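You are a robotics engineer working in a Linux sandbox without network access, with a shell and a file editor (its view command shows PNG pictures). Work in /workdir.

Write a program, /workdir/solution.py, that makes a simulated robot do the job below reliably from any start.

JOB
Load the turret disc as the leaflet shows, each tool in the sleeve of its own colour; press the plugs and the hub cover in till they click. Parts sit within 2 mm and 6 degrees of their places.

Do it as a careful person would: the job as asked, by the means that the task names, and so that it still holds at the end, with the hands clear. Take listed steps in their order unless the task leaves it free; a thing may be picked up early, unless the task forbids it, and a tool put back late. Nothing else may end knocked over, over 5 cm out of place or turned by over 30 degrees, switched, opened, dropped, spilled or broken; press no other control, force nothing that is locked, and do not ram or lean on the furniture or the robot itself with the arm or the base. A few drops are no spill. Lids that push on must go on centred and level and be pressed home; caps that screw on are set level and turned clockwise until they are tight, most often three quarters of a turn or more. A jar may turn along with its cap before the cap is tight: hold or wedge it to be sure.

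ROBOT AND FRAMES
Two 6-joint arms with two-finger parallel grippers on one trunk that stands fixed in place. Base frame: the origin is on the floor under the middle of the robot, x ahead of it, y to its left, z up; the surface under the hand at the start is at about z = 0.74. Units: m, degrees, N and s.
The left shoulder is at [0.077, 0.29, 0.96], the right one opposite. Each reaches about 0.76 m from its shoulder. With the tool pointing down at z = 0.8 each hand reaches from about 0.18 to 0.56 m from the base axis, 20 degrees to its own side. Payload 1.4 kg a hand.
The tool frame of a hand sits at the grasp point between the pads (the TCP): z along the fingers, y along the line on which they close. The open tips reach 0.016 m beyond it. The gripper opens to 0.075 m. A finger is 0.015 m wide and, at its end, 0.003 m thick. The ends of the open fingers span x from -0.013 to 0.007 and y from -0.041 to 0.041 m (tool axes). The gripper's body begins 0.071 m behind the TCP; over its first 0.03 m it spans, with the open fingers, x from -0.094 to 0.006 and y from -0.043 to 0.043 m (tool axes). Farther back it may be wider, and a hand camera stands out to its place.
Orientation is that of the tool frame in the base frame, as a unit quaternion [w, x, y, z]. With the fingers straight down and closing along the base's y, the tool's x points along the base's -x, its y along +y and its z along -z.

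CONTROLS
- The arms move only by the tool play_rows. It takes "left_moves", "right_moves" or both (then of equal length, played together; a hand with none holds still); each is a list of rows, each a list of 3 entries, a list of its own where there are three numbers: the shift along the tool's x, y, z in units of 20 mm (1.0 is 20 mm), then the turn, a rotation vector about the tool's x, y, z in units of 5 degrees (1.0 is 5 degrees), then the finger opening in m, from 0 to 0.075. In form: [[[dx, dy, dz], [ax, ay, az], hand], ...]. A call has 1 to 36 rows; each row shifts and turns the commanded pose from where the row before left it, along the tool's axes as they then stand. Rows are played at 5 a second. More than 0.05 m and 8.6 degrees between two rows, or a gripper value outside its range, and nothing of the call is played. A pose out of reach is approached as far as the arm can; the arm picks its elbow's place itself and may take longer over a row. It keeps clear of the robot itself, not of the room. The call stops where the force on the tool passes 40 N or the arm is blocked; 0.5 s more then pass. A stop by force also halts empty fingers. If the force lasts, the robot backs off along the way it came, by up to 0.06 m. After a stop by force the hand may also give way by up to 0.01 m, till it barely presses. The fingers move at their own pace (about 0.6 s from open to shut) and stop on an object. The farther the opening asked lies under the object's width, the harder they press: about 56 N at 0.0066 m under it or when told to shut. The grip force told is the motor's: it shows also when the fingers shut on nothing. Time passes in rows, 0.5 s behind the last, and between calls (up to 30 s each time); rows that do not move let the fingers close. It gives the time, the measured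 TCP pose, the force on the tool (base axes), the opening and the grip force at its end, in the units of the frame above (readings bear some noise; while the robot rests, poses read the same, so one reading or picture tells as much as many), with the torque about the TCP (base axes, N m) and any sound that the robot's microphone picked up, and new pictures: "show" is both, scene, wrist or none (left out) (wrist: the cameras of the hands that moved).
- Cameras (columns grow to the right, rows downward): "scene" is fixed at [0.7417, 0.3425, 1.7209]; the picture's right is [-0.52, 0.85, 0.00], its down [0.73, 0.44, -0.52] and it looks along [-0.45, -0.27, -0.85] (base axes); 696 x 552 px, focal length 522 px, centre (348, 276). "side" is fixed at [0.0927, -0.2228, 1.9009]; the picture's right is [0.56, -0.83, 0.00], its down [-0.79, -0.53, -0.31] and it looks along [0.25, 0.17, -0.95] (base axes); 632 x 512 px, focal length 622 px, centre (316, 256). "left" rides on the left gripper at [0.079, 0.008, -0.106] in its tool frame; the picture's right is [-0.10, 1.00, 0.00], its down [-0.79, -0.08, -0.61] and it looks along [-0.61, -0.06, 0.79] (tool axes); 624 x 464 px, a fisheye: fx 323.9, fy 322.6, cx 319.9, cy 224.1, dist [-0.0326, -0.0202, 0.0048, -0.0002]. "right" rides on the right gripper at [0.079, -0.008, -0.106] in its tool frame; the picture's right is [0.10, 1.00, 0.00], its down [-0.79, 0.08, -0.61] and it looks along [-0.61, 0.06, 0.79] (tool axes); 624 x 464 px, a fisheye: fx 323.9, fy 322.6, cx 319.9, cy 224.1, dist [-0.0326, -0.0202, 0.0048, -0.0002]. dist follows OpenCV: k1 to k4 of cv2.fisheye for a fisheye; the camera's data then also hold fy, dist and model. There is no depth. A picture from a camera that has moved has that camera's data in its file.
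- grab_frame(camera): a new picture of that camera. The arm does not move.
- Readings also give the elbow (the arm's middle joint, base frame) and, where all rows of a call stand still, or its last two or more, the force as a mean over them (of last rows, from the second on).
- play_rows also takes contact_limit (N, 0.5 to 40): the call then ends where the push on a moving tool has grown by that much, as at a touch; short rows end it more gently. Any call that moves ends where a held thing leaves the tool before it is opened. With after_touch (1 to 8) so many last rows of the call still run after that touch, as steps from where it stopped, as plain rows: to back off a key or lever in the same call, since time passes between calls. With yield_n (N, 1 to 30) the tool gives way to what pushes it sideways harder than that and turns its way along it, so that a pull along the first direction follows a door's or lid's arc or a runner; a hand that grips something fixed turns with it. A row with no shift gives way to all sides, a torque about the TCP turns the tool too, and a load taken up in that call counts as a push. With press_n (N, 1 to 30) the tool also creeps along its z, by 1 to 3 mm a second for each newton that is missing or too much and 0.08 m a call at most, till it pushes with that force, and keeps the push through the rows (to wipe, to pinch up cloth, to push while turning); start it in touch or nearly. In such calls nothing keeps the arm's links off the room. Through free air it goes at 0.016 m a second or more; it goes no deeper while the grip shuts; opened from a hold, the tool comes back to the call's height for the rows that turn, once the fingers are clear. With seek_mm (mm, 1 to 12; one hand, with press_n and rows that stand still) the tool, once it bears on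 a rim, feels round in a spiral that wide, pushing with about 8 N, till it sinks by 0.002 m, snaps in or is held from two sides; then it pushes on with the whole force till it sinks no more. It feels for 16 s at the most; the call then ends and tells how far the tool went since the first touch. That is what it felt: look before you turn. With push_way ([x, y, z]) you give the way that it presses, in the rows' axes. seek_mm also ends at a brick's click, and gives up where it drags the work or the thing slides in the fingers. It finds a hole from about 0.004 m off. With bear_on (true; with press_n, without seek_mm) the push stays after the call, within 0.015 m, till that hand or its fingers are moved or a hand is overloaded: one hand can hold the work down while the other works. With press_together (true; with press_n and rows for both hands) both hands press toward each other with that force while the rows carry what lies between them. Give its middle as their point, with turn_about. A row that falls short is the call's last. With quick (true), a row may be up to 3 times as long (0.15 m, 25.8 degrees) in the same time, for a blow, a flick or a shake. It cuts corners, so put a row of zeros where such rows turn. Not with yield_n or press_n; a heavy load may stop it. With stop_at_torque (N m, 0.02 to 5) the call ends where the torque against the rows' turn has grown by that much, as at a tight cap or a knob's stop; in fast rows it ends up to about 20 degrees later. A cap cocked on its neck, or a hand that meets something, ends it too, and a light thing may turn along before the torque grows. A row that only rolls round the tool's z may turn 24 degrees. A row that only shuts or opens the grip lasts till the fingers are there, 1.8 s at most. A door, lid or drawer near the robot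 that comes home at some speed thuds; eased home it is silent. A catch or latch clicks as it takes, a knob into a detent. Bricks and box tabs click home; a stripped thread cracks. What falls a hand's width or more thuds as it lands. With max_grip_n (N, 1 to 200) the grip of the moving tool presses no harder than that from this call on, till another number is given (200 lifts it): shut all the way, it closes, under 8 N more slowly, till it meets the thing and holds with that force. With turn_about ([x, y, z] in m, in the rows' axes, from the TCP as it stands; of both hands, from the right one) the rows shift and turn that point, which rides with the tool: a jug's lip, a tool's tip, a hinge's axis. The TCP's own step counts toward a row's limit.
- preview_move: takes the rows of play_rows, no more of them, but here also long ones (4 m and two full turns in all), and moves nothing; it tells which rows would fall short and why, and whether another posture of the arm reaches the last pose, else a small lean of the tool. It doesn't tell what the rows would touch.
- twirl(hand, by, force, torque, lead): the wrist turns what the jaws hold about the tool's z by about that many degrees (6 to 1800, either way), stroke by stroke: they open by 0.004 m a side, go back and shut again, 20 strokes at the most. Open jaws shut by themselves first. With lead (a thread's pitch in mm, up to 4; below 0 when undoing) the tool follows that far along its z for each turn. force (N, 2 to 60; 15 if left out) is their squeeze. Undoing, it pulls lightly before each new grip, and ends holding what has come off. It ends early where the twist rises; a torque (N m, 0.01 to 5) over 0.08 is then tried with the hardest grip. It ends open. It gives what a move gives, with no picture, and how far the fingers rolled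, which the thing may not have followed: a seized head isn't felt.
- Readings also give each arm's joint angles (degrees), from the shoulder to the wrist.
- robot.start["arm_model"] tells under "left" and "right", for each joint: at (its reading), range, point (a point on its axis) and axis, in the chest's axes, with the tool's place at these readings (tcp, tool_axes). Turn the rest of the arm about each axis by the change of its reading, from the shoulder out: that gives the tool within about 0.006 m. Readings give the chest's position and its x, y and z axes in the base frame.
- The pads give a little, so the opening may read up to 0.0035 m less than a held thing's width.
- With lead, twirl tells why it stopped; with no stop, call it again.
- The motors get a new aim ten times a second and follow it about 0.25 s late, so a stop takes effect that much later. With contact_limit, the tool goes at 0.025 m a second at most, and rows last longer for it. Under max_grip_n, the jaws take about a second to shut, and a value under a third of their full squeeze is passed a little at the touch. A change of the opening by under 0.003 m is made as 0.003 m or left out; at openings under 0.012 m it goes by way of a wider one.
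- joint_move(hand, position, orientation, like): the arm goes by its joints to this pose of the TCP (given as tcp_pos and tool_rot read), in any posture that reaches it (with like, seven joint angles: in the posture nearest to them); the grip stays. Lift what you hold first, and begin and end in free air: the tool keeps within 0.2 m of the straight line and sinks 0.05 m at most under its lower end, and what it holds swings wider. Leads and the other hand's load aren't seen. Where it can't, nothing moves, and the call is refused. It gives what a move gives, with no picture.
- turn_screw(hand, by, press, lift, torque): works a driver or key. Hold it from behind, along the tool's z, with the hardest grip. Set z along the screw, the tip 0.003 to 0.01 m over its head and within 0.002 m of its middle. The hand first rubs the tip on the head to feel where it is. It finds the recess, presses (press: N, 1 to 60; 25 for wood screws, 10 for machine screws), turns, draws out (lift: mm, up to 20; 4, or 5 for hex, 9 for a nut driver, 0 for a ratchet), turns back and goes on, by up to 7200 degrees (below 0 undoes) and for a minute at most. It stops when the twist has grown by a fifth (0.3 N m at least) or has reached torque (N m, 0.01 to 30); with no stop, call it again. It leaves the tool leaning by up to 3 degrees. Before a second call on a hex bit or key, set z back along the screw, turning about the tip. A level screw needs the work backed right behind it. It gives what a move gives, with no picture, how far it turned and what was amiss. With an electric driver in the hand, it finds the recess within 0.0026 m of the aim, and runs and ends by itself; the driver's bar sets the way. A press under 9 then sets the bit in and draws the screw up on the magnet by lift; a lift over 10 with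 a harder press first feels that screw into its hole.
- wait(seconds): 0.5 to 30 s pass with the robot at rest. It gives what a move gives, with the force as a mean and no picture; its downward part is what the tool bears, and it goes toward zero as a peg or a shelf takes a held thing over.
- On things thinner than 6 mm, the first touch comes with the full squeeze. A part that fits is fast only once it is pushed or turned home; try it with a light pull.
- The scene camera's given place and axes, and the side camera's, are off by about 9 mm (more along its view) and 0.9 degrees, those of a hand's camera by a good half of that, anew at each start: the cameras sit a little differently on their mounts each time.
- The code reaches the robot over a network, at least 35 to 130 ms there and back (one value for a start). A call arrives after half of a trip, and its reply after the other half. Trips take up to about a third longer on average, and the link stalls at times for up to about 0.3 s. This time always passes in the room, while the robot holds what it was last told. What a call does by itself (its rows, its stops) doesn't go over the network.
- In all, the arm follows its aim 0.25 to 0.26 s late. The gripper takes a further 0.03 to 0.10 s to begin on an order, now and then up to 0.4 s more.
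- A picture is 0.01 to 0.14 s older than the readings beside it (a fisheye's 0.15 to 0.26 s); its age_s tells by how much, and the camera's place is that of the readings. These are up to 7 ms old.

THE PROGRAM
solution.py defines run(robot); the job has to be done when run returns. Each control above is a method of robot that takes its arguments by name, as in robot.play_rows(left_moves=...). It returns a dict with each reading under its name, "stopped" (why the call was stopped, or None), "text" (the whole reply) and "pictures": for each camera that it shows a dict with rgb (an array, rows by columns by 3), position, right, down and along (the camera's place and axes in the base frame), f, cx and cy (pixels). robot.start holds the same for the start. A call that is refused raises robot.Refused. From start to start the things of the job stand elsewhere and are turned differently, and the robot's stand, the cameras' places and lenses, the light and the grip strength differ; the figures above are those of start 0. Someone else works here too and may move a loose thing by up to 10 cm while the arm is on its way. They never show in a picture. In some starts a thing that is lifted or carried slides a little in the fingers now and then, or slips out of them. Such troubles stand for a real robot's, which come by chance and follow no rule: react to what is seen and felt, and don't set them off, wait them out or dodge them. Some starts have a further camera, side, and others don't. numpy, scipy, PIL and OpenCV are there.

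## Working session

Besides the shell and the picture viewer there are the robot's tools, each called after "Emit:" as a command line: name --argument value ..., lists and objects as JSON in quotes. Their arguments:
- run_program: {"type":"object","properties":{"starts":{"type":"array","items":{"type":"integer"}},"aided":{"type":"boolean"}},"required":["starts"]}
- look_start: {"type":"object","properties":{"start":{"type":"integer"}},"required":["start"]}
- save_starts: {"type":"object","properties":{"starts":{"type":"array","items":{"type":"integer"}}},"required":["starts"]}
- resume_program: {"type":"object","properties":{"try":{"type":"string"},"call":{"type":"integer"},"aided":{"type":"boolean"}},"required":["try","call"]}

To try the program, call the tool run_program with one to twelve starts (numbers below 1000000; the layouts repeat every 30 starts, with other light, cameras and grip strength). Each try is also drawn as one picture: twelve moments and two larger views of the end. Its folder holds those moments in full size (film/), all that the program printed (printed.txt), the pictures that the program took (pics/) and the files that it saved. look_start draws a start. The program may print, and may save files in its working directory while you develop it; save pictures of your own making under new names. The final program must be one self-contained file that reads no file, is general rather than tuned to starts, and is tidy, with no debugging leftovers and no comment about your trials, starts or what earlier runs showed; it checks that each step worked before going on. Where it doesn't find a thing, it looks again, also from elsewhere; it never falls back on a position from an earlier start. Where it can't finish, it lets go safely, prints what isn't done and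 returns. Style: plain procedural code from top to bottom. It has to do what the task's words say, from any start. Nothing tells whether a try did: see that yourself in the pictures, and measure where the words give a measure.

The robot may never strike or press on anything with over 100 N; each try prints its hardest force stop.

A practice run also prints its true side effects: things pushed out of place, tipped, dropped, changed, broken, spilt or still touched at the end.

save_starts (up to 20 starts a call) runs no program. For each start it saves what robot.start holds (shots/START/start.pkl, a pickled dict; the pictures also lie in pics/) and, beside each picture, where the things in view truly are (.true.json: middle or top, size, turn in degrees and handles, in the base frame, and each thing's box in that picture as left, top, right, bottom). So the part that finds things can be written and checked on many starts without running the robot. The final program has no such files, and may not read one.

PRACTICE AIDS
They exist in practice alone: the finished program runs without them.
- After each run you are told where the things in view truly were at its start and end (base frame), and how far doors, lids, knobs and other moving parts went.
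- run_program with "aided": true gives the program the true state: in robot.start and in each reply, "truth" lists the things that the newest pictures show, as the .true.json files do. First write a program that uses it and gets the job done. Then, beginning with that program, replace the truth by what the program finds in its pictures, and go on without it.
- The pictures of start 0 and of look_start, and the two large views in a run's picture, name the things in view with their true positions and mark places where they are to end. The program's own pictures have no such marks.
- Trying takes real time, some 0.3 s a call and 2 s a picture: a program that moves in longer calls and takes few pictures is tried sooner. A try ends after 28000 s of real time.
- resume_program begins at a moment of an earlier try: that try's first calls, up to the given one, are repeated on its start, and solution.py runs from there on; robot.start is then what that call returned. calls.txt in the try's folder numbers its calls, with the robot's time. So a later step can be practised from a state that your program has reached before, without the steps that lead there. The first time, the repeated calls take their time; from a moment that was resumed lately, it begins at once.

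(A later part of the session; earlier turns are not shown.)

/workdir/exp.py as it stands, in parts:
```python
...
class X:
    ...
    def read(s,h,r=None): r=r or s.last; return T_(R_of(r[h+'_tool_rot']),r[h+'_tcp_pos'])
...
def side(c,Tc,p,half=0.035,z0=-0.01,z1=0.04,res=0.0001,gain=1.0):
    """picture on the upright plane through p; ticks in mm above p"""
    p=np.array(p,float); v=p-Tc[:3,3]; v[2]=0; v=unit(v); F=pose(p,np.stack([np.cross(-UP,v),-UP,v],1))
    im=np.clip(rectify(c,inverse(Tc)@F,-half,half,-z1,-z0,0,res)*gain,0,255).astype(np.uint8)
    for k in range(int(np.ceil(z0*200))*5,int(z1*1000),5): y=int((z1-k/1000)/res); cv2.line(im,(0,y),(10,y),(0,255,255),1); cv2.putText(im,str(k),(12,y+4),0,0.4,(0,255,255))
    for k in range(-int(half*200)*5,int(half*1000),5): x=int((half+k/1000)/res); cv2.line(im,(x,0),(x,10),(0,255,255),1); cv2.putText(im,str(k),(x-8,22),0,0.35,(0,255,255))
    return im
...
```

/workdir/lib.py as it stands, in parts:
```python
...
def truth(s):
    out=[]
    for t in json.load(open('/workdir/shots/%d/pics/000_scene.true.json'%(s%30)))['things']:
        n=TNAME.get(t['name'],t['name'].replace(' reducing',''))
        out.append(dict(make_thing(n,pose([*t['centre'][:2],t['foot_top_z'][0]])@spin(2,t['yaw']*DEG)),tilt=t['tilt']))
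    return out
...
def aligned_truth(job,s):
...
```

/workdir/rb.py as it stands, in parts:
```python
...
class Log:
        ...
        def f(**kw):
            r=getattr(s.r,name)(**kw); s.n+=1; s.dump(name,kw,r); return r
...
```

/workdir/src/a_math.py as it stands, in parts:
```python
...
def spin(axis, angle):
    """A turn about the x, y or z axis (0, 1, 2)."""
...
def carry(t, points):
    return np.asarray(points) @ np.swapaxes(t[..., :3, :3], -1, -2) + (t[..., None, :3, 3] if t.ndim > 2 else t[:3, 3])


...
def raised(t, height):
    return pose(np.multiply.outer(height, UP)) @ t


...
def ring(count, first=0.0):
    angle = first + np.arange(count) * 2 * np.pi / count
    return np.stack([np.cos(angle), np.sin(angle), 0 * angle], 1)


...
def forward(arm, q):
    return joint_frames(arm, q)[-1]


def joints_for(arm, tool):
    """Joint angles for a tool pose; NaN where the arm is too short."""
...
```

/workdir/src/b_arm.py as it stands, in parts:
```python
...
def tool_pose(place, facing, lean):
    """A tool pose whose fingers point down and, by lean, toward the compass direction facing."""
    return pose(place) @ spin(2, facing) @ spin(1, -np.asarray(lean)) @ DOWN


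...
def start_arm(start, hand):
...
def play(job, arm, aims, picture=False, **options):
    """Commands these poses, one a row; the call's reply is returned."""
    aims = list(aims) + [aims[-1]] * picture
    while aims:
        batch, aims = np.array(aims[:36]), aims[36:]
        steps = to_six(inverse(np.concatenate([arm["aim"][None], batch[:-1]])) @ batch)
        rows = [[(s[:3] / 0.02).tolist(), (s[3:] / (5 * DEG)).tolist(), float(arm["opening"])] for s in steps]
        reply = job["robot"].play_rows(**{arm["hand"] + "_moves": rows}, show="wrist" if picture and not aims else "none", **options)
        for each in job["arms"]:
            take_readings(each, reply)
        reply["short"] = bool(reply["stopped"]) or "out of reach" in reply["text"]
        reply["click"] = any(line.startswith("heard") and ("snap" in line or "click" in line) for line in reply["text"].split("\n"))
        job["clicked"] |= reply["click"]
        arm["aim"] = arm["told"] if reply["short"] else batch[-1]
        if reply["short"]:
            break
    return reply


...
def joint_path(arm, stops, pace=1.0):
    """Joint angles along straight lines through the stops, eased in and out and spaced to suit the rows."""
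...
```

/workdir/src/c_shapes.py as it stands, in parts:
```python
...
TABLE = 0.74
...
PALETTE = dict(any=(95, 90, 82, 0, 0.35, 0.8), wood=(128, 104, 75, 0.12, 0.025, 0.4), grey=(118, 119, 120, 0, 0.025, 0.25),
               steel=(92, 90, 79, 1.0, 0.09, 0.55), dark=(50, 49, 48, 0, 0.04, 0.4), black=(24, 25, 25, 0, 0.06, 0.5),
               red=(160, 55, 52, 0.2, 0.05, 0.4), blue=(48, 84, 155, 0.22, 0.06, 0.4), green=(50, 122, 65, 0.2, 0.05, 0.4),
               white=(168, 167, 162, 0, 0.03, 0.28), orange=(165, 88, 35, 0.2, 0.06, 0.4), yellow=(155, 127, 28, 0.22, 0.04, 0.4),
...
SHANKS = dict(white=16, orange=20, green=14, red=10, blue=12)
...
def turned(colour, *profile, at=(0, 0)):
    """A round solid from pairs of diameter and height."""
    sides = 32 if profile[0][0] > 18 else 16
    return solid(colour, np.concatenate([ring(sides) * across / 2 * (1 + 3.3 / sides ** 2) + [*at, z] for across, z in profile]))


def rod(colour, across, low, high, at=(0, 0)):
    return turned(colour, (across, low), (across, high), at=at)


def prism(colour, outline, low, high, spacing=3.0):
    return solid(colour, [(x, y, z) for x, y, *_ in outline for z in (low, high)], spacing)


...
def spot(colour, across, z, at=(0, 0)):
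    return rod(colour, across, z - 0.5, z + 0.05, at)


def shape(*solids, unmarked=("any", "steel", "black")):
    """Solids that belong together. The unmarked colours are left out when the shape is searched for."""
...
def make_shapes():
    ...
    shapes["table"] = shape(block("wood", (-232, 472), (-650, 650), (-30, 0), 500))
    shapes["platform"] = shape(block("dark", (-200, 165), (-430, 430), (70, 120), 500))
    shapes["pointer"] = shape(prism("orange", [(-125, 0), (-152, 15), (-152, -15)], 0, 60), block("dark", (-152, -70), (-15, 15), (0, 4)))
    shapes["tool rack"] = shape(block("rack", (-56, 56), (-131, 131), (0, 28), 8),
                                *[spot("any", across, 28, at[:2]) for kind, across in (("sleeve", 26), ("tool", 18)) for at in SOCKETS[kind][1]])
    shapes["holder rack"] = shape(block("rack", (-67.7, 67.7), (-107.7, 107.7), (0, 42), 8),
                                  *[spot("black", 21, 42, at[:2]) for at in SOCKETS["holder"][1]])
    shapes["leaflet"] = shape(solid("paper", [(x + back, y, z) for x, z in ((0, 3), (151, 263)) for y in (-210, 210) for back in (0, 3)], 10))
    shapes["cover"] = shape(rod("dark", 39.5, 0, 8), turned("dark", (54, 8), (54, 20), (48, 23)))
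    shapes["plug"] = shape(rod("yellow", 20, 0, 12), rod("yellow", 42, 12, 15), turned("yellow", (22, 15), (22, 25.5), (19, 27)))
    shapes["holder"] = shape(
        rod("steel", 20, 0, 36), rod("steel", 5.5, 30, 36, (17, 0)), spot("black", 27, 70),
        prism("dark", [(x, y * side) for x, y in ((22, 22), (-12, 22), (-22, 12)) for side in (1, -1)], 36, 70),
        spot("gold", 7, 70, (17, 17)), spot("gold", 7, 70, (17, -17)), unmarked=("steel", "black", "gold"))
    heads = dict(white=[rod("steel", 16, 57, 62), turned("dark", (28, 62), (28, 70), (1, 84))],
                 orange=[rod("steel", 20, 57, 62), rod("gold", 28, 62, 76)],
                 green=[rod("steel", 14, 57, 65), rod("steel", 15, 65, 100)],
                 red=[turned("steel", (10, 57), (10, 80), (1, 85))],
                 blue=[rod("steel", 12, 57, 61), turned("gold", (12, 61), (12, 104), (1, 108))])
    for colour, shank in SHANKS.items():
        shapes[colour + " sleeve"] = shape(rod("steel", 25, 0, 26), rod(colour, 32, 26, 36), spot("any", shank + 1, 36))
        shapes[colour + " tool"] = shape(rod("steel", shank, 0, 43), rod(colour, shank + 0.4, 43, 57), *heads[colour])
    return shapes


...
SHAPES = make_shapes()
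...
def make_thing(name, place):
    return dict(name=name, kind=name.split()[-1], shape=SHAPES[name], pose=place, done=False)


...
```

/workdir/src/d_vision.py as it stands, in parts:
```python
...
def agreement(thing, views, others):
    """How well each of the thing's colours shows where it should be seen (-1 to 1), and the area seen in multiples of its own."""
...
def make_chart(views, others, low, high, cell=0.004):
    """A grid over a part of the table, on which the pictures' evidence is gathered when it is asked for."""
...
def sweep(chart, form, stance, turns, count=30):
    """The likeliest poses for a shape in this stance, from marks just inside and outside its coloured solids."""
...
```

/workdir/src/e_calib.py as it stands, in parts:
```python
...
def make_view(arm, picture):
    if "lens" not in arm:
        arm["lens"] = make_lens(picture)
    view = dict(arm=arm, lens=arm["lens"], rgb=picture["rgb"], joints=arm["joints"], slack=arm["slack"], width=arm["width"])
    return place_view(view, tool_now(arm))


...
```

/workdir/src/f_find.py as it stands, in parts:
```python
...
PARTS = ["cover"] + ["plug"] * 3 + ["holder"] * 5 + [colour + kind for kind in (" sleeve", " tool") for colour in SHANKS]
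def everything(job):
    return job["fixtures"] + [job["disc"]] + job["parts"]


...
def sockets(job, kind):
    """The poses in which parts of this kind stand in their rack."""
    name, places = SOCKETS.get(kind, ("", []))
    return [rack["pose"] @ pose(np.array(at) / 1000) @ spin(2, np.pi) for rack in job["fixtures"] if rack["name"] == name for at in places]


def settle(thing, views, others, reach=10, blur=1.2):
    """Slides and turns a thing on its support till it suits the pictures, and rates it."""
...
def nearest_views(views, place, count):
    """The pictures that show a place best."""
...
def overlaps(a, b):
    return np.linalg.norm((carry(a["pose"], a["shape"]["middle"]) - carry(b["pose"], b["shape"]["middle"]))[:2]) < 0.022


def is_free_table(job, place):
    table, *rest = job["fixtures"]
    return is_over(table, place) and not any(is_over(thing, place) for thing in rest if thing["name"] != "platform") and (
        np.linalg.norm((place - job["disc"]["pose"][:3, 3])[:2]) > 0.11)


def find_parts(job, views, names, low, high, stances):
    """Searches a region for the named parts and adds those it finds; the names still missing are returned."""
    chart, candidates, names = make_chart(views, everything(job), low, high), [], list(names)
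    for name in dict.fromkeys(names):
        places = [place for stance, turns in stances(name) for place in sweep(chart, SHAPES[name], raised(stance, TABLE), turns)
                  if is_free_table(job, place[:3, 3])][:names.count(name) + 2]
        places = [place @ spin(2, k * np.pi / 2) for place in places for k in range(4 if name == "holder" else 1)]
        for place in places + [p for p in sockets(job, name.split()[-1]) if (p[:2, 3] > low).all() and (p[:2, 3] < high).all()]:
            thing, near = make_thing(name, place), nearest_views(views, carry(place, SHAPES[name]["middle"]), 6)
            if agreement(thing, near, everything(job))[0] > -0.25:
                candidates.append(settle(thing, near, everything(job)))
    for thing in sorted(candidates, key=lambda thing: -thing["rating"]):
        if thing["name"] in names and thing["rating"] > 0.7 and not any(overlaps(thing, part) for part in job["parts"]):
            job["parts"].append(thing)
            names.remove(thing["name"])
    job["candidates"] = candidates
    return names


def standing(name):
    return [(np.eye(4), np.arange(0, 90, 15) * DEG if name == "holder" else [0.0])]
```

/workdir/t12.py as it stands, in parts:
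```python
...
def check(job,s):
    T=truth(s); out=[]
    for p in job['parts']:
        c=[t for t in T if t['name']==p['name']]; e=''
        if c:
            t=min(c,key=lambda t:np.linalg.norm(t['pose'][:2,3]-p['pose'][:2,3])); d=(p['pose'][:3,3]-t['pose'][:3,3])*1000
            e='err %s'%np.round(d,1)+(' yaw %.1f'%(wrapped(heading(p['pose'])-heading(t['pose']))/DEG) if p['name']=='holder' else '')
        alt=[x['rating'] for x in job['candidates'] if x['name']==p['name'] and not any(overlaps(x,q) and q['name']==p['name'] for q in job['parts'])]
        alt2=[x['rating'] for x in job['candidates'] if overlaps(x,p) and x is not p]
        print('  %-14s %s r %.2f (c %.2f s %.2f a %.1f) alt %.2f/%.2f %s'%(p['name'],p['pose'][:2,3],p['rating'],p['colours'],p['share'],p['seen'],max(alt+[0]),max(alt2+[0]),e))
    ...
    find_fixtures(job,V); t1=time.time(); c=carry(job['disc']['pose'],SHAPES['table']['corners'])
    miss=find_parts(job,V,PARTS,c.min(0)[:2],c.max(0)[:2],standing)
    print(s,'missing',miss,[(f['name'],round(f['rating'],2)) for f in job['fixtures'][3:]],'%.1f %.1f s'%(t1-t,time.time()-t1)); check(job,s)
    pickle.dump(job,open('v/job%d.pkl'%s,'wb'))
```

```bash
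cd /workdir && python - <<'E'
p='src/c_shapes.py'; s=open(p).read()
a=s.index('    shapes["cover"] ='); b=s.index('    return shapes')
s=s[:a]+'''    shapes["cover"] = shape(rod("dark", 39.5, 0, 8), turned("dark", (54, 8), (54, 20), (50, 22)))
    shapes["plug"] = shape(rod("yellow", 20, 0, 12), rod("yellow", 41.8, 12, 15), turned("yellow", (22, 15), (22, 25.5), (19, 27)))
    shapes["holder"] = shape(
        rod("steel", 20, 0, 36), rod("steel", 5.5, 30, 36, (17, 0)), spot("black", 26, 70),
        prism("dark", [(x, y * side) for x, y in ((21.9, 21.9), (-12.5, 21.9), (-21.9, 12.5)) for side in (1, -1)], 36, 70),
        spot("gold", 6.3, 70, (17, 16.7)), spot("gold", 6.3, 70, (17, -16.7)), unmarked=("steel", "black", "gold"))
    heads = dict(white=[rod("steel", 16, 58, 63), turned("dark", (25, 63), (27.8, 69.5), (1, 85))],
                 orange=[rod("steel", 20, 58, 62), turned("gold", (27.5, 62), (27.5, 74.5), (24.5, 76))],
                 green=[rod("steel", 14.2, 58, 99)],
                 red=[turned("steel", (10, 58), (10, 79), (1, 85.5))],
                 blue=[rod("steel", 12, 58, 61.5), turned("gold", (11.3, 61.5), (11.3, 104), (1, 107.5))])
    for colour, shank in SHANKS.items():
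        shapes[colour + " sleeve"] = shape(rod("steel", 24.6, 0, 26), rod(colour, 31.8, 26, 36), spot("any", shank + 0.5, 36))
        shapes[colour + " tool"] = shape(rod("steel", shank, 0, 44), rod(colour, shank + 0.2, 44, 58), *heads[colour])
'''+s[b:]
s=s.replace('steel=(92, 90, 79, 1.0, 0.09, 0.55)','steel=(86, 81, 69, 1.0, 0.09, 0.45)').replace('black=(24, 25, 25, 0, 0.06, 0.5)','black=(20, 20, 21, 0, 0.06, 0.5)').replace('red=(160, 55, 52, 0.2, 0.05, 0.4)','red=(140, 50, 44, 0.25, 0.07, 0.4)')
open(p,'w').write(s)
p='src/f_find.py'; s=open(p).read()
a=s.index('def find_parts('); b=s.index('def standing(')
s=s[:a]+'''def best_fit(name, places, views, others):
    return max((settle(make_thing(name, place), views, others) for place in places), key=lambda thing: thing["rating"])


def turned_round(place, angles):
    return place @ spin(2, np.array(angles) * DEG)


def find_parts(job, views, names, low, high, stances):
    """Searches a region for the named parts and adds those it finds; the names still missing are returned."""
    chart, candidates, names = make_chart(views, everything(job), low, high), [], list(names)
    for name in dict.fromkeys(names):
        places = [place for stance, turns in stances(name) for place in sweep(chart, SHAPES[name], raised(stance, TABLE), turns)
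                  if is_free_table(job, place[:3, 3])][:names.count(name) + 2]
        for place in places + [p for p in sockets(job, name.split()[-1]) if (p[:2, 3] > low).all() and (p[:2, 3] < high).all()]:
            near, others = nearest_views(views, carry(place, SHAPES[name]["middle"]), 6), everything(job)
            if agreement(make_thing(name, place), near, others)[0] > -0.25:
                if name == "holder":
                    place = best_fit(name, turned_round(place, (0, 30, 60)), near, others)["pose"]
                candidates.append(best_fit(name, turned_round(place, (0, 90, 180, 270) if name == "holder" else [0]), near, others))
    for thing in sorted(candidates, key=lambda thing: -thing["rating"]):
        if thing["name"] in names and thing["rating"] > 0.7 and thing["share"] > 0.5 and not any(overlaps(thing, part) for part in job["parts"]):
            job["parts"].append(thing)
            names.remove(thing["name"])
    job["candidates"] = job.get("candidates", []) + candidates
    return names


'''+s[b:]
s=s.replace('np.arange(0, 90, 15) * DEG if name == "holder"','np.arange(0, 90, 30) * DEG if name == "holder"')
open(p,'w').write(s)
s=open('t12.py').read()
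s=s.replace("miss=find_parts(job,V,PARTS,c.min(0)[:2],c.max(0)[:2],standing)","miss=find_parts(job,V,PARTS[:14],c.min(0)[:2],c.max(0)[:2],standing)+find_parts(job,V,PARTS[14:],c.min(0)[:2],c.max(0)[:2],standing)").replace("T=truth(s); out=[]","T=aligned_truth(job,s); out=[]").replace("round(f['rating'],2)","'%.2f'%f['rating']")
open('t12.py','w').write(s)
E
export OMP_NUM_THREADS=1 OPENBLAS_NUM_THREADS=1; (python t12.py 0 2 8 | cut -c1-150 > v/a.txt) & python t12.py 7 14 17 | cut -c1-150| grep -E "missing|red tool|white tool|holder"; wait; cat v/a.txt | grep -E "missing|red tool|white tool|holder"; python -c "
from lib import *
for t in truth(17): print(t['name'],t['pose'][:3,3])" | grep holder
```

```text
7 missing ['blue sleeve'] [('tool rack', '1.47'), ('holder rack', '1.33'), ('leaflet', '1.16')] 3.2 15.7 s
  holder         [0.459 0.117] r 1.29 (c 0.52 s 0.78 a 4.4) alt 0.35/0.00 err [ 0.1  0.8 -0.1] yaw -0.5
  holder         [0.609 0.282] r 1.15 (c 0.42 s 0.75 a 2.8) alt 0.35/0.00 err [0.4 0.5 0.1] yaw -0.6
  holder         [0.289 0.33 ] r 1.14 (c 0.43 s 0.73 a 3.6) alt 0.35/0.60 err [0.2 0.7 0.2] yaw -0.6
  holder         [0.318 0.01 ] r 1.10 (c 0.38 s 0.74 a 4.1) alt 0.35/0.00 err [-1.2  0.7  0.3] yaw -0.2
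  holder         [0.596 0.167] r 1.08 (c 0.35 s 0.74 a 3.7) alt 0.35/0.00 err [0.2 0.2 0. ] yaw -0.0
  white tool     [ 0.626 -0.349] r 1.22 (c 0.51 s 0.75 a 3.5) alt 0.90/0.00 err [ 1.3 -0.1  0.1]
  red tool       [ 0.49  -0.507] r 0.88 (c 0.23 s 0.69 a 10.3) alt 0.00/0.00 err [ 0.1 -0.6  0.2]
14 missing [] [('tool rack', '1.48'), ('holder rack', '1.24'), ('leaflet', '1.24')] 3.2 16.7 s
  holder         [0.372 0.283] r 1.27 (c 0.51 s 0.78 a 3.7) alt 0.26/0.00 err [-0.3  0.2  0.2] yaw -0.4
  holder         [0.445 0.285] r 1.24 (c 0.50 s 0.76 a 4.1) alt 0.26/0.00 err [ 0.1 -0.4  0.2] yaw -0.3
  holder         [0.279 0.309] r 1.14 (c 0.44 s 0.72 a 3.2) alt 0.26/0.54 err [ 0.  -0.6  0.2] yaw -0.8
  holder         [0.538 0.297] r 1.14 (c 0.40 s 0.76 a 3.3) alt 0.26/0.00 err [ 0.5 -0.   0.1] yaw -0.3
  holder         [0.262 0.225] r 1.13 (c 0.41 s 0.73 a 4.1) alt 0.26/0.00 err [-0.7  0.2  0.3] yaw 0.1
  white tool     [ 0.441 -0.076] r 1.32 (c 0.62 s 0.73 a 5.0) alt 0.86/0.00 err [-0.3  0.7  0.1]
  red tool       [ 0.439 -0.364] r 0.97 (c 0.26 s 0.75 a 10.2) alt 0.00/0.00 err [ 0.2  0.2 -0. ]
17 missing [] [('tool rack', '1.52'), ('holder rack', '1.50'), ('leaflet', '1.24')] 3.6 18.0 s
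  holder         [ 0.264 -0.115] r 1.13 (c 0.38 s 0.76 a 4.7) alt 0.78/0.00 err [-1.4  1.1  0.7] yaw -0.1
  holder         [0.28  0.196] r 1.08 (c 0.36 s 0.74 a 4.0) alt 0.78/0.00 err [-0.4  1.5  0.8] yaw 0.4
  holder         [0.318 0.073] r 1.03 (c 0.30 s 0.74 a 4.7) alt 0.78/0.00 err [-0.6  1.4  0.9] yaw -0.4
  holder         [0.397 0.255] r 1.01 (c 0.29 s 0.74 a 3.2) alt 0.78/0.00 err [0.5 1.6 0.4] yaw -0.9
  holder         [0.645 0.137] r 0.91 (c 0.17 s 0.76 a 3.1) alt 0.78/0.00 err [1.  0.2 0.1] yaw 0.0
  white tool     [ 0.446 -0.347] r 1.33 (c 0.64 s 0.72 a 4.7) alt 0.76/0.00 err [-0.1  0.4  0. ]
  red tool       [ 0.458 -0.629] r 1.02 (c 0.31 s 0.78 a 7.7) alt 0.00/0.00 err [ 1.  -1.3  0.1]
0 missing [] [('tool rack', '1.47'), ('holder rack', '1.49'), ('leaflet', '1.24')] 3.2 15.3 s
  holder         [0.53  0.223] r 1.32 (c 0.54 s 0.80 a 3.8) alt 0.40/0.00 err [-0.1 -0.9  0.2] yaw -0.2
  holder         [0.244 0.277] r 1.25 (c 0.50 s 0.76 a 3.4) alt 0.40/0.00 err [-0.6  0.4  0.3] yaw 0.0
  holder         [0.211 0.376] r 1.24 (c 0.51 s 0.76 a 2.0) alt 0.40/0.59 err [0.1 1.2 0.2] yaw -0.8
  holder         [0.227 0.145] r 1.24 (c 0.49 s 0.76 a 3.8) alt 0.40/0.00 err [-0.   0.9  0.5] yaw -0.3
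  holder         [0.308 0.084] r 1.13 (c 0.41 s 0.74 a 4.5) alt 0.40/0.52 err [-0.   0.8  0.4] yaw -0.1
  white tool     [ 0.535 -0.089] r 1.17 (c 0.45 s 0.74 a 4.9) alt 0.47/0.00 err [ 0.4 -0.5  0.2]
  red tool       [ 0.446 -0.462] r 0.90 (c 0.23 s 0.71 a 10.5) alt 0.00/0.00 err [ 0.8 -0.3  0.2]
2 missing [] [('tool rack', '1.53'), ('holder rack', '1.34'), ('leaflet', '1.19')] 3.2 15.6 s
  holder         [0.254 0.204] r 1.28 (c 0.52 s 0.77 a 4.1) alt 0.38/0.00 err [0.  1.3 0.3] yaw 0.4
  holder         [0.493 0.116] r 1.25 (c 0.47 s 0.80 a 4.2) alt 0.38/0.00 err [ 0.2  0.3 -0.2] yaw 0.2
  holder         [0.337 0.128] r 1.21 (c 0.46 s 0.77 a 4.3) alt 0.38/0.00 err [0.3 0.3 0.2] yaw -0.3
  holder         [0.335 0.214] r 1.16 (c 0.43 s 0.75 a 3.8) alt 0.38/0.48 err [-0.1  0.2  0.2] yaw 0.4
  holder         [0.516 0.38 ] r 1.16 (c 0.40 s 0.78 a 3.7) alt 0.38/0.00 err [ 0.8 -0.5  0.1] yaw -0.8
  white tool     [ 0.529 -0.124] r 1.38 (c 0.64 s 0.77 a 4.1) alt 0.77/0.50 err [-0.5  0.3  0. ]
  red tool       [ 0.473 -0.463] r 0.96 (c 0.25 s 0.75 a 10.3) alt 0.00/0.00 err [ 0.5 -0.4  0.3]
8 missing [] [('tool rack', '1.52'), ('holder rack', '1.36'), ('leaflet', '0.97')] 3.4 18.5 s
  holder         [0.428 0.214] r 1.29 (c 0.50 s 0.81 a 3.4) alt 0.30/0.00 err [-0.6  0.3  0.3] yaw -0.4
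  holder         [0.529 0.228] r 1.22 (c 0.46 s 0.77 a 3.7) alt 0.30/0.00 err [-0.1 -0.1  0.2] yaw -0.3
  holder         [0.47  0.462] r 1.21 (c 0.44 s 0.78 a 4.2) alt 0.30/0.00 err [0.6 1.4 0.5] yaw -0.3
  holder         [0.599 0.308] r 1.18 (c 0.44 s 0.76 a 3.0) alt 0.30/0.00 err [1.2 0.5 0.2] yaw -1.2
  holder         [0.294 0.47 ] r 1.15 (c 0.42 s 0.75 a 3.4) alt 0.30/0.00 err [0.3 1.8 0.2] yaw -1.3
  white tool     [0.498 0.15 ] r 1.17 (c 0.46 s 0.73 a 5.0) alt 0.48/0.00 err [ 0.2 -0.4  0.1]
  red tool       [ 0.426 -0.349] r 0.86 (c 0.15 s 0.76 a 7.8) alt 0.00/0.00 err [-0.1 -0.7  0.1]
holder [ 0.272 -0.113  0.74 ]
holder [0.324 0.076 0.74 ]
holder [0.4   0.258 0.74 ]
holder [0.648 0.143 0.74 ]
holder [0.284 0.198 0.74 ]
```

```bash
cd /workdir && python - <<'E'
p='src/b_arm.py'; s=open(p).read()
s=s.replace("aims = list(aims) + [aims[-1]] * picture","aims = list(aims) + [aims[-1]] * 2 * picture")
s+='''

def swing(job, arm, stops, picture=False, pace=1.0, **options):
    """Moves through these joint readings."""
    path = joint_path(arm, np.array([joints_for(arm, arm["aim"]), *stops]), pace)
    return play(job, arm, forward(arm, path), picture, **options)


def round_foot(arm, azimuth, radius, height, turn, lean):
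    """A tool pose given about the arm's foot, with the angles in degrees toward the arm's own side."""
    azimuth = arm["side"] * azimuth * DEG
    return tool_pose([*(arm["base"] + radius * ring(1, azimuth)[0])[:2], height], azimuth + arm["side"] * turn * DEG, lean * DEG)
'''
open(p,'w').write(s)
E
cat > src/g_survey.py <<'E'


# ---------------------------------------------------------------- looking round

PARKED = (45, 0.26, 1.02, 0, 0)
ROUND = ((48, 0.27, 1.0, 0, -4), (22, 0.26, 1.0, -12, -5), (-10, 0.25, 1.0, 0, -6), (-45, 0.28, 1.0, 0, -3), (-52, 0.43, 0.96, 20, 12),
         (-28, 0.42, 0.96, -35, 10), (-12, 0.42, 0.96, 5, 11), (15, 0.42, 0.96, 0, 10), (42, 0.42, 0.96, 0, 10))


def seen_in(arm, reply):
    return make_view(arm, reply["pictures"][arm["hand"]])


def look_round(job, stops):
    """Takes each hand's camera through these stops, while the other hand is parked."""
    views = []
    for arm in job["arms"]:
        views += [seen_in(arm, swing(job, arm, [joints_for(arm, round_foot(arm, *stop))], True)) for stop in stops]
        swing(job, arm, [joints_for(arm, round_foot(arm, *PARKED))])
    return views


def first_look(job):
    views = [seen_in(arm, job["robot"].start) for arm in job["arms"]]
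    for arm in job["arms"]:
        arm["opening"] = 0.075
        swing(job, arm, [joints_for(arm, round_foot(arm, *PARKED))])
    return views + look_round(job, ROUND)
E
cat > solution.py <<'E'
import sys; sys.path.insert(0,'/workdir')
from lib import *
def run(robot):
    sys.stdout=open('out.txt','w',buffering=1)
    robot=Log(robot)
    job=dict(robot=robot,arms=[start_arm(robot.start,h) for h in HANDS],clicked=False)
    first_look(job)
E
```

```text
(no output)
```

Emit:
run_program --starts '[0,1,2,3,4,5,6,7,8,9]'

```text
start 0: the program ran to its end; ended at 53 s after 22 calls; force stops 0; side effects: none; picture: runs/020_start0/film.png
truly, at the start (base frame, m): tool holder middle [0.206, 0.378, 0.775], turned 22.0 degrees; red reducing sleeve middle [0.309, -0.335, 0.758], turned 128.0 degrees; spotting drill middle [0.44, -0.458, 0.786], turned -90.0 degrees; tool holder middle [0.303, 0.087, 0.775], turned -164.0 degrees; blue reducing sleeve middle [0.501, -0.256, 0.758], turned -49.0 degrees; twist drill middle [0.44, -0.296, 0.798], turned -90.0 degrees; tool holder middle [0.222, 0.148, 0.775], turned 26.0 degrees; green reducing sleeve middle [0.443, -0.5, 0.758], turned -2.0 degrees; reamer middle [0.44, -0.404, 0.794], turned -90.0 degrees; tool holder middle [0.239, 0.28, 0.775], turned -114.0 degrees; white reducing sleeve middle [0.214, -0.251, 0.758], turned -145.0 degrees; countersink middle [0.529, -0.085, 0.782], turned -177.0 degrees; tool holder middle [0.525, 0.227, 0.775], turned 104.0 degrees; orange reducing sleeve middle [0.322, -0.452, 0.758], turned 24.0 degrees; bar stop middle [0.416, -0.183, 0.778], turned 165.0 degrees; blanking plug middle [0.208, -0.139, 0.753], turned 153.0 degrees
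truly, at the end (base frame, m): tool holder middle [0.206, 0.378, 0.775], turned 22.0 degrees; red reducing sleeve middle [0.309, -0.335, 0.758], turned 128.0 degrees; spotting drill middle [0.44, -0.458, 0.786], turned -90.0 degrees; tool holder middle [0.303, 0.087, 0.775], turned -164.0 degrees; blue reducing sleeve middle [0.501, -0.256, 0.758], turned -49.0 degrees; twist drill middle [0.44, -0.296, 0.798], turned -90.0 degrees; tool holder middle [0.222, 0.148, 0.775], turned 26.0 degrees; green reducing sleeve middle [0.443, -0.5, 0.758], turned -2.0 degrees; reamer middle [0.44, -0.404, 0.794], turned -90.0 degrees; tool holder middle [0.239, 0.28, 0.775], turned -114.0 degrees; white reducing sleeve middle [0.214, -0.251, 0.758], turned -145.0 degrees; countersink middle [0.529, -0.085, 0.782], turned -177.0 degrees; tool holder middle [0.525, 0.227, 0.775], turned 104.0 degrees; orange reducing sleeve middle [0.322, -0.452, 0.758], turned 24.0 degrees; bar stop middle [0.416, -0.183, 0.778], turned 165.0 degrees; blanking plug middle [0.208, -0.139, 0.753], turned 153.0 degrees

start 1: the program ran to its end; ended at 53 s after 22 calls; force stops 0; side effects: none; picture: runs/020_start1/film.png
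truly, at the start (base frame, m): tool holder middle [0.261, 0.221, 0.775], turned 17.0 degrees; red reducing sleeve middle [0.359, -0.254, 0.758], turned 81.0 degrees; spotting drill middle [0.49, -0.358, 0.786], turned -90.0 degrees; tool holder middle [0.248, 0.14, 0.775], turned 77.0 degrees; blue reducing sleeve middle [0.559, -0.352, 0.758], turned 109.0 degrees; twist drill middle [0.49, -0.196, 0.798], turned -90.0 degrees; tool holder middle [0.431, 0.51, 0.775], turned -86.0 degrees; green reducing sleeve middle [0.325, 0.165, 0.758], turned -165.0 degrees; reamer middle [0.49, -0.304, 0.794], turned -90.0 degrees; tool holder middle [0.66, 0.362, 0.775], turned -8.0 degrees; white reducing sleeve middle [0.585, 0.002, 0.758], turned 133.0 degrees; countersink middle [0.521, 0.153, 0.782], turned 103.0 degrees; tool holder middle [0.576, 0.242, 0.775], turned 24.0 degrees; orange reducing sleeve middle [0.381, -0.314, 0.758], turned 94.0 degrees; bar stop middle [0.385, -0.483, 0.778], turned 77.0 degrees; blanking plug middle [0.345, 0.466, 0.753], turned -125.0 degrees
truly, at the end (base frame, m): tool holder middle [0.261, 0.221, 0.775], turned 17.0 degrees; red reducing sleeve middle [0.359, -0.254, 0.758], turned 81.0 degrees; spotting drill middle [0.49, -0.358, 0.786], turned -90.0 degrees; tool holder middle [0.248, 0.14, 0.775], turned 77.0 degrees; blue reducing sleeve middle [0.559, -0.352, 0.758], turned 109.0 degrees; twist drill middle [0.49, -0.196, 0.798], turned -90.0 degrees; tool holder middle [0.431, 0.51, 0.775], turned -86.0 degrees; green reducing sleeve middle [0.325, 0.165, 0.758], turned -165.0 degrees; reamer middle [0.49, -0.304, 0.794], turned -90.0 degrees; tool holder middle [0.66, 0.362, 0.775], turned -8.0 degrees; white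 reducing sleeve middle [0.585, 0.002, 0.758], turned 133.0 degrees; countersink middle [0.521, 0.153, 0.782], turned 103.0 degrees; tool holder middle [0.576, 0.242, 0.775], turned 24.0 degrees; orange reducing sleeve middle [0.381, -0.314, 0.758], turned 94.0 degrees; bar stop middle [0.385, -0.483, 0.778], turned 77.0 degrees; blanking plug middle [0.345, 0.466, 0.753], turned -125.0 degrees

start 2: the program ran to its end; ended at 53 s after 22 calls; force stops 0; side effects: none; picture: runs/020_start2/film.png
truly, at the start (base frame, m): tool holder middle [0.266, 0.206, 0.775], turned 137.0 degrees; red reducing sleeve middle [0.323, -0.292, 0.758], turned -100.0 degrees; spotting drill middle [0.49, -0.458, 0.786], turned -90.0 degrees; tool holder middle [0.526, 0.385, 0.775], turned 64.0 degrees; blue reducing sleeve middle [0.258, -0.284, 0.758], turned 35.0 degrees; twist drill middle [0.49, -0.296, 0.798], turned -90.0 degrees; tool holder middle [0.505, 0.12, 0.781], turned 176.0 degrees; green reducing sleeve middle [0.373, -0.219, 0.758], turned 10.0 degrees; reamer middle [0.49, -0.404, 0.794], turned -90.0 degrees; tool holder middle [0.347, 0.217, 0.775], turned -19.0 degrees; white reducing sleeve middle [0.416, -0.542, 0.758], turned 113.0 degrees; countersink middle [0.544, -0.119, 0.782], turned -149.0 degrees; tool holder middle [0.349, 0.131, 0.775], turned -119.0 degrees; orange reducing sleeve middle [0.568, -0.4, 0.758], turned -159.0 degrees; bar stop middle [0.567, -0.312, 0.778], turned -114.0 degrees; blanking plug middle [0.261, 0.318, 0.753], turned 0.0 degrees
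truly, at the end (base frame, m): tool holder middle [0.266, 0.206, 0.775], turned 137.0 degrees; red reducing sleeve middle [0.323, -0.292, 0.758], turned -100.0 degrees; spotting drill middle [0.49, -0.458, 0.786], turned -90.0 degrees; tool holder middle [0.526, 0.385, 0.775], turned 64.0 degrees; blue reducing sleeve middle [0.258, -0.284, 0.758], turned 35.0 degrees; twist drill middle [0.49, -0.296, 0.798], turned -90.0 degrees; tool holder middle [0.505, 0.12, 0.781], turned 176.0 degrees; green reducing sleeve middle [0.373, -0.219, 0.758], turned 10.0 degrees; reamer middle [0.49, -0.404, 0.794], turned -90.0 degrees; tool holder middle [0.347, 0.217, 0.775], turned -19.0 degrees; white reducing sleeve middle [0.416, -0.542, 0.758], turned 113.0 degrees; countersink middle [0.544, -0.119, 0.782], turned -149.0 degrees; tool holder middle [0.349, 0.131, 0.775], turned -119.0 degrees; orange reducing sleeve middle [0.568, -0.4, 0.758], turned -159.0 degrees; bar stop middle [0.567, -0.312, 0.778], turned -114.0 degrees; blanking plug middle [0.261, 0.318, 0.753], turned 0.0 degrees

start 3: the program ran to its end; ended at 53 s after 22 calls; force stops 0; side effects: none; picture: runs/020_start3/film.png
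truly, at the start (base frame, m): tool holder middle [0.55, 0.428, 0.775], turned -134.0 degrees; red reducing sleeve middle [0.48, -0.404, 0.77], turned 168.0 degrees; spotting drill middle [0.54, -0.458, 0.786], turned -90.0 degrees; tool holder middle [0.394, 0.135, 0.775], turned -57.0 degrees; blue reducing sleeve middle [0.318, -0.178, 0.758], turned 26.0 degrees; twist drill middle [0.54, -0.296, 0.798], turned -90.0 degrees; tool holder middle [0.684, 0.208, 0.775], turned -60.0 degrees; green reducing sleeve middle [0.601, -0.298, 0.758], turned -32.0 degrees; reamer middle [0.54, -0.404, 0.794], turned -90.0 degrees; tool holder middle [0.461, 0.408, 0.775], turned 51.0 degrees; white reducing sleeve middle [0.301, -0.337, 0.758], turned -165.0 degrees; countersink middle [0.645, -0.015, 0.782], turned 66.0 degrees; tool holder middle [0.385, 0.394, 0.775], turned 110.0 degrees; orange reducing sleeve middle [0.607, -0.138, 0.758], turned 49.0 degrees; bar stop middle [0.379, -0.373, 0.778], turned 11.0 degrees; blanking plug middle [0.313, 0.332, 0.753], turned 9.0 degrees
truly, at the end (base frame, m): tool holder middle [0.55, 0.428, 0.775], turned -134.0 degrees; red reducing sleeve middle [0.48, -0.404, 0.77], turned 168.0 degrees; spotting drill middle [0.54, -0.458, 0.786], turned -90.0 degrees; tool holder middle [0.394, 0.135, 0.775], turned -57.0 degrees; blue reducing sleeve middle [0.318, -0.178, 0.758], turned 26.0 degrees; twist drill middle [0.54, -0.296, 0.798], turned -90.0 degrees; tool holder middle [0.684, 0.208, 0.775], turned -60.0 degrees; green reducing sleeve middle [0.601, -0.298, 0.758], turned -32.0 degrees; reamer middle [0.54, -0.404, 0.794], turned -90.0 degrees; tool holder middle [0.461, 0.408, 0.775], turned 51.0 degrees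; white reducing sleeve middle [0.301, -0.337, 0.758], turned -165.0 degrees; countersink middle [0.645, -0.015, 0.782], turned 66.0 degrees; tool holder middle [0.385, 0.394, 0.775], turned 110.0 degrees; orange reducing sleeve middle [0.607, -0.138, 0.758], turned 49.0 degrees; bar stop middle [0.379, -0.373, 0.778], turned 11.0 degrees; blanking plug middle [0.313, 0.332, 0.753], turned 9.0 degrees

start 4: the program ran to its end; ended at 52 s after 22 calls; force stops 0; side effects: none; picture: runs/020_start4/film.png
truly, at the start (base frame, m): tool holder middle [0.388, 0.396, 0.775], turned 51.0 degrees; red reducing sleeve middle [0.328, -0.376, 0.758], turned -95.0 degrees; spotting drill middle [0.547, -0.443, 0.786], turned -89.0 degrees; tool holder middle [0.634, 0.227, 0.775], turned 19.0 degrees; blue reducing sleeve middle [0.306, -0.257, 0.758], turned -110.0 degrees; twist drill middle [0.544, -0.281, 0.798], turned -89.0 degrees; tool holder middle [0.369, 0.054, 0.775], turned 76.0 degrees; green reducing sleeve middle [0.639, -0.287, 0.758], turned 155.0 degrees; reamer middle [0.546, -0.389, 0.794], turned -89.0 degrees; tool holder middle [0.36, 0.278, 0.775], turned 2.0 degrees; white reducing sleeve middle [0.564, -0.53, 0.758], turned -32.0 degrees; countersink middle [0.43, -0.372, 0.782], turned 158.0 degrees; tool holder middle [0.33, 0.192, 0.775], turned -102.0 degrees; orange reducing sleeve middle [0.425, -0.223, 0.758], turned -48.0 degrees; bar stop middle [0.402, -0.425, 0.778], turned 107.0 degrees; blanking plug middle [0.621, 0.132, 0.753], turned 149.0 degrees
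truly, at the end (base frame, m): tool holder middle [0.388, 0.396, 0.775], turned 51.0 degrees; red reducing sleeve middle [0.328, -0.376, 0.758], turned -95.0 degrees; spotting drill middle [0.547, -0.443, 0.786], turned -89.0 degrees; tool holder middle [0.634, 0.227, 0.775], turned 19.0 degrees; blue reducing sleeve middle [0.306, -0.257, 0.758], turned -110.0 degrees; twist drill middle [0.544, -0.281, 0.798], turned -89.0 degrees; tool holder middle [0.369, 0.054, 0.775], turned 76.0 degrees; green reducing sleeve middle [0.639, -0.287, 0.758], turned 155.0 degrees; reamer middle [0.546, -0.389, 0.794], turned -89.0 degrees; tool holder middle [0.36, 0.278, 0.775], turned 2.0 degrees; white reducing sleeve middle [0.564, -0.53, 0.758], turned -32.0 degrees; countersink middle [0.43, -0.372, 0.782], turned 158.0 degrees; tool holder middle [0.33, 0.192, 0.775], turned -102.0 degrees; orange reducing sleeve middle [0.425, -0.223, 0.758], turned -48.0 degrees; bar stop middle [0.402, -0.425, 0.778], turned 107.0 degrees; blanking plug middle [0.621, 0.132, 0.753], turned 149.0 degrees

start 5: the program ran to its end; ended at 54 s after 22 calls; force stops 0; side effects: none; picture: runs/020_start5/film.png
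truly, at the start (base frame, m): tool holder middle [0.319, 0.076, 0.775], turned -175.0 degrees; red reducing sleeve middle [0.57, -0.5, 0.758], turned 39.0 degrees; spotting drill middle [0.487, -0.486, 0.786], turned -90.0 degrees; tool holder middle [0.651, 0.155, 0.775], turned -113.0 degrees; blue reducing sleeve middle [0.278, -0.246, 0.758], turned 119.0 degrees; twist drill middle [0.486, -0.324, 0.798], turned -90.0 degrees; tool holder middle [0.363, 0.377, 0.775], turned 32.0 degrees; green reducing sleeve middle [0.554, -0.281, 0.758], turned -178.0 degrees; reamer middle [0.487, -0.432, 0.794], turned -90.0 degrees; tool holder middle [0.549, 0.037, 0.775], turned 138.0 degrees; white reducing sleeve middle [0.248, -0.323, 0.758], turned -168.0 degrees; countersink middle [0.57, -0.576, 0.782], turned -27.0 degrees; tool holder middle [0.572, 0.341, 0.775], turned -83.0 degrees; orange reducing sleeve middle [0.582, -0.186, 0.758], turned 28.0 degrees; bar stop middle [0.244, -0.076, 0.778], turned 133.0 degrees; blanking plug middle [0.303, -0.002, 0.753], turned -178.0 degrees
truly, at the end (base frame, m): tool holder middle [0.319, 0.076, 0.775], turned -175.0 degrees; red reducing sleeve middle [0.57, -0.5, 0.758], turned 39.0 degrees; spotting drill middle [0.487, -0.486, 0.786], turned -90.0 degrees; tool holder middle [0.651, 0.155, 0.775], turned -113.0 degrees; blue reducing sleeve middle [0.278, -0.246, 0.758], turned 119.0 degrees; twist drill middle [0.486, -0.324, 0.798], turned -90.0 degrees; tool holder middle [0.363, 0.377, 0.775], turned 32.0 degrees; green reducing sleeve middle [0.554, -0.281, 0.758], turned -178.0 degrees; reamer middle [0.487, -0.432, 0.794], turned -90.0 degrees; tool holder middle [0.549, 0.037, 0.775], turned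 138.0 degrees; white reducing sleeve middle [0.248, -0.323, 0.758], turned -168.0 degrees; countersink middle [0.57, -0.576, 0.782], turned -27.0 degrees; tool holder middle [0.572, 0.341, 0.775], turned -83.0 degrees; orange reducing sleeve middle [0.582, -0.186, 0.758], turned 28.0 degrees; bar stop middle [0.244, -0.076, 0.778], turned 133.0 degrees; blanking plug middle [0.303, -0.002, 0.753], turned -178.0 degrees

start 6: the program ran to its end; ended at 51 s after 22 calls; force stops 0; side effects: none; picture: runs/020_start6/film.png
truly, at the start (base frame, m): tool holder middle [0.441, 0.581, 0.775], turned 169.0 degrees; red reducing sleeve middle [0.288, -0.275, 0.758], turned 27.0 degrees; spotting drill middle [0.44, -0.308, 0.786], turned -90.0 degrees; tool holder middle [0.457, 0.397, 0.781], turned -179.0 degrees; blue reducing sleeve middle [0.332, -0.091, 0.758], turned -35.0 degrees; twist drill middle [0.44, -0.146, 0.798], turned -90.0 degrees; tool holder middle [0.231, 0.25, 0.775], turned 128.0 degrees; green reducing sleeve middle [0.317, -0.183, 0.758], turned -69.0 degrees; reamer middle [0.44, -0.254, 0.794], turned -90.0 degrees; tool holder middle [0.23, 0.509, 0.775], turned 139.0 degrees; white reducing sleeve middle [0.255, -0.048, 0.758], turned -68.0 degrees; countersink middle [0.266, -0.111, 0.782], turned -28.0 degrees; tool holder middle [0.272, 0.591, 0.775], turned -35.0 degrees; orange reducing sleeve middle [0.238, 0.009, 0.758], turned 94.0 degrees; bar stop middle [0.505, -0.283, 0.778], turned 114.0 degrees; blanking plug middle [0.189, 0.161, 0.753], turned 179.0 degrees
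truly, at the end (base frame, m): tool holder middle [0.441, 0.581, 0.775], turned 169.0 degrees; red reducing sleeve middle [0.288, -0.275, 0.758], turned 27.0 degrees; spotting drill middle [0.44, -0.308, 0.786], turned -90.0 degrees; tool holder middle [0.457, 0.397, 0.781], turned -179.0 degrees; blue reducing sleeve middle [0.332, -0.091, 0.758], turned -35.0 degrees; twist drill middle [0.44, -0.146, 0.798], turned -90.0 degrees; tool holder middle [0.231, 0.25, 0.775], turned 128.0 degrees; green reducing sleeve middle [0.317, -0.183, 0.758], turned -69.0 degrees; reamer middle [0.44, -0.254, 0.794], turned -90.0 degrees; tool holder middle [0.23, 0.509, 0.775], turned 139.0 degrees; white reducing sleeve middle [0.255, -0.048, 0.758], turned -68.0 degrees; countersink middle [0.266, -0.111, 0.782], turned -28.0 degrees; tool holder middle [0.272, 0.591, 0.775], turned -35.0 degrees; orange reducing sleeve middle [0.238, 0.009, 0.758], turned 94.0 degrees; bar stop middle [0.505, -0.283, 0.778], turned 114.0 degrees; blanking plug middle [0.189, 0.161, 0.753], turned 179.0 degrees

start 7: the program ran to its end; ended at 51 s after 22 calls; force stops 0; side effects: none; picture: runs/020_start7/film.png
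truly, at the start (base frame, m): tool holder middle [0.595, 0.166, 0.775], turned 146.0 degrees; red reducing sleeve middle [0.588, -0.497, 0.758], turned -136.0 degrees; spotting drill middle [0.49, -0.508, 0.786], turned -90.0 degrees; tool holder middle [0.288, 0.328, 0.775], turned -27.0 degrees; blue reducing sleeve middle [0.402, -0.582, 0.755], turned -174.0 degrees; twist drill middle [0.49, -0.346, 0.798], turned -90.0 degrees; tool holder middle [0.458, 0.115, 0.781], turned 174.0 degrees; green reducing sleeve middle [0.321, -0.439, 0.758], turned -19.0 degrees; reamer middle [0.49, -0.454, 0.794], turned -90.0 degrees; tool holder middle [0.319, 0.008, 0.775], turned -102.0 degrees; white reducing sleeve middle [0.582, -0.176, 0.758], turned 157.0 degrees; countersink middle [0.624, -0.35, 0.782], turned -150.0 degrees; tool holder middle [0.608, 0.28, 0.775], turned 160.0 degrees; orange reducing sleeve middle [0.505, -0.599, 0.758], turned 142.0 degrees; bar stop middle [0.374, -0.418, 0.778], turned -86.0 degrees; blanking plug middle [0.54, 0.016, 0.753], turned 61.0 degrees
truly, at the end (base frame, m): tool holder middle [0.595, 0.166, 0.775], turned 146.0 degrees; red reducing sleeve middle [0.588, -0.497, 0.758], turned -136.0 degrees; spotting drill middle [0.49, -0.508, 0.786], turned -90.0 degrees; tool holder middle [0.288, 0.328, 0.775], turned -27.0 degrees; blue reducing sleeve middle [0.402, -0.582, 0.755], turned -174.0 degrees; twist drill middle [0.49, -0.346, 0.798], turned -90.0 degrees; tool holder middle [0.458, 0.115, 0.781], turned 174.0 degrees; green reducing sleeve middle [0.321, -0.439, 0.758], turned -19.0 degrees; reamer middle [0.49, -0.454, 0.794], turned -90.0 degrees; tool holder middle [0.319, 0.008, 0.775], turned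 -102.0 degrees; white reducing sleeve middle [0.582, -0.176, 0.758], turned 157.0 degrees; countersink middle [0.624, -0.35, 0.782], turned -150.0 degrees; tool holder middle [0.608, 0.28, 0.775], turned 160.0 degrees; orange reducing sleeve middle [0.505, -0.599, 0.758], turned 142.0 degrees; bar stop middle [0.374, -0.418, 0.778], turned -86.0 degrees; blanking plug middle [0.54, 0.016, 0.753], turned 61.0 degrees

start 8: the program ran to its end; ended at 52 s after 22 calls; force stops 0; side effects: none; picture: runs/020_start8/film.png
truly, at the start (base frame, m): tool holder middle [0.521, 0.237, 0.775], turned 143.0 degrees; red reducing sleeve middle [0.476, -0.264, 0.758], turned -72.0 degrees; spotting drill middle [0.428, -0.341, 0.786], turned -91.0 degrees; tool holder middle [0.457, 0.468, 0.775], turned 166.0 degrees; blue reducing sleeve middle [0.286, -0.357, 0.758], turned 29.0 degrees; twist drill middle [0.429, -0.179, 0.798], turned -91.0 degrees; tool holder middle [0.421, 0.221, 0.781], turned -168.0 degrees; green reducing sleeve middle [0.202, -0.101, 0.758], turned -51.0 degrees; reamer middle [0.428, -0.287, 0.794], turned -91.0 degrees; tool holder middle [0.282, 0.473, 0.775], turned 109.0 degrees; white reducing sleeve middle [0.52, -0.182, 0.758], turned -117.0 degrees; countersink middle [0.491, 0.158, 0.782], turned 84.0 degrees; tool holder middle [0.588, 0.317, 0.775], turned 21.0 degrees; orange reducing sleeve middle [0.495, -0.111, 0.758], turned 112.0 degrees; bar stop middle [0.203, -0.011, 0.778], turned -96.0 degrees; blanking plug middle [0.187, 0.06, 0.753], turned -2.0 degrees
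truly, at the end (base frame, m): tool holder middle [0.521, 0.237, 0.775], turned 143.0 degrees; red reducing sleeve middle [0.476, -0.264, 0.758], turned -72.0 degrees; spotting drill middle [0.428, -0.341, 0.786], turned -91.0 degrees; tool holder middle [0.457, 0.468, 0.775], turned 166.0 degrees; blue reducing sleeve middle [0.286, -0.357, 0.758], turned 29.0 degrees; twist drill middle [0.429, -0.179, 0.798], turned -91.0 degrees; tool holder middle [0.421, 0.221, 0.781], turned -168.0 degrees; green reducing sleeve middle [0.202, -0.101, 0.758], turned -51.0 degrees; reamer middle [0.428, -0.287, 0.794], turned -91.0 degrees; tool holder middle [0.282, 0.473, 0.775], turned 109.0 degrees; white reducing sleeve middle [0.52, -0.182, 0.758], turned -117.0 degrees; countersink middle [0.491, 0.158, 0.782], turned 84.0 degrees; tool holder middle [0.588, 0.317, 0.775], turned 21.0 degrees; orange reducing sleeve middle [0.495, -0.111, 0.758], turned 112.0 degrees; bar stop middle [0.203, -0.011, 0.778], turned -96.0 degrees; blanking plug middle [0.187, 0.06, 0.753], turned -2.0 degrees

start 9: the program ran to its end; ended at 51 s after 22 calls; force stops 0; side effects: none; picture: runs/020_start9/film.png
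truly, at the start (base frame, m): tool holder middle [0.312, 0.351, 0.775], turned -90.0 degrees; red reducing sleeve middle [0.361, -0.173, 0.758], turned -145.0 degrees; spotting drill middle [0.527, -0.449, 0.786], turned -88.0 degrees; tool holder middle [0.571, 0.223, 0.775], turned 57.0 degrees; blue reducing sleeve middle [0.268, -0.106, 0.758], turned -150.0 degrees; twist drill middle [0.521, -0.287, 0.798], turned -88.0 degrees; tool holder middle [0.593, 0.328, 0.775], turned 179.0 degrees; green reducing sleeve middle [0.584, 0.027, 0.758], turned -125.0 degrees; reamer middle [0.525, -0.395, 0.794], turned -88.0 degrees; tool holder middle [0.608, 0.399, 0.775], turned -33.0 degrees; white reducing sleeve middle [0.56, -0.494, 0.758], turned -85.0 degrees; countersink middle [0.243, -0.205, 0.782], turned 155.0 degrees; tool holder middle [0.446, 0.467, 0.775], turned 168.0 degrees; orange reducing sleeve middle [0.421, -0.481, 0.758], turned -148.0 degrees; bar stop middle [0.581, -0.08, 0.778], turned 150.0 degrees; blanking plug middle [0.344, 0.223, 0.753], turned 179.0 degrees
truly, at the end (base frame, m): tool holder middle [0.312, 0.351, 0.775], turned -90.0 degrees; red reducing sleeve middle [0.361, -0.173, 0.758], turned -145.0 degrees; spotting drill middle [0.527, -0.449, 0.786], turned -88.0 degrees; tool holder middle [0.571, 0.223, 0.775], turned 57.0 degrees; blue reducing sleeve middle [0.268, -0.106, 0.758], turned -150.0 degrees; twist drill middle [0.521, -0.287, 0.798], turned -88.0 degrees; tool holder middle [0.593, 0.328, 0.775], turned 179.0 degrees; green reducing sleeve middle [0.584, 0.027, 0.758], turned -125.0 degrees; reamer middle [0.525, -0.395, 0.794], turned -88.0 degrees; tool holder middle [0.608, 0.399, 0.775], turned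 -33.0 degrees; white reducing sleeve middle [0.56, -0.494, 0.758], turned -85.0 degrees; countersink middle [0.243, -0.205, 0.782], turned 155.0 degrees; tool holder middle [0.446, 0.467, 0.775], turned 168.0 degrees; orange reducing sleeve middle [0.421, -0.481, 0.758], turned -148.0 degrees; bar stop middle [0.581, -0.08, 0.778], turned 150.0 degrees; blanking plug middle [0.344, 0.223, 0.753], turned 179.0 degrees
```

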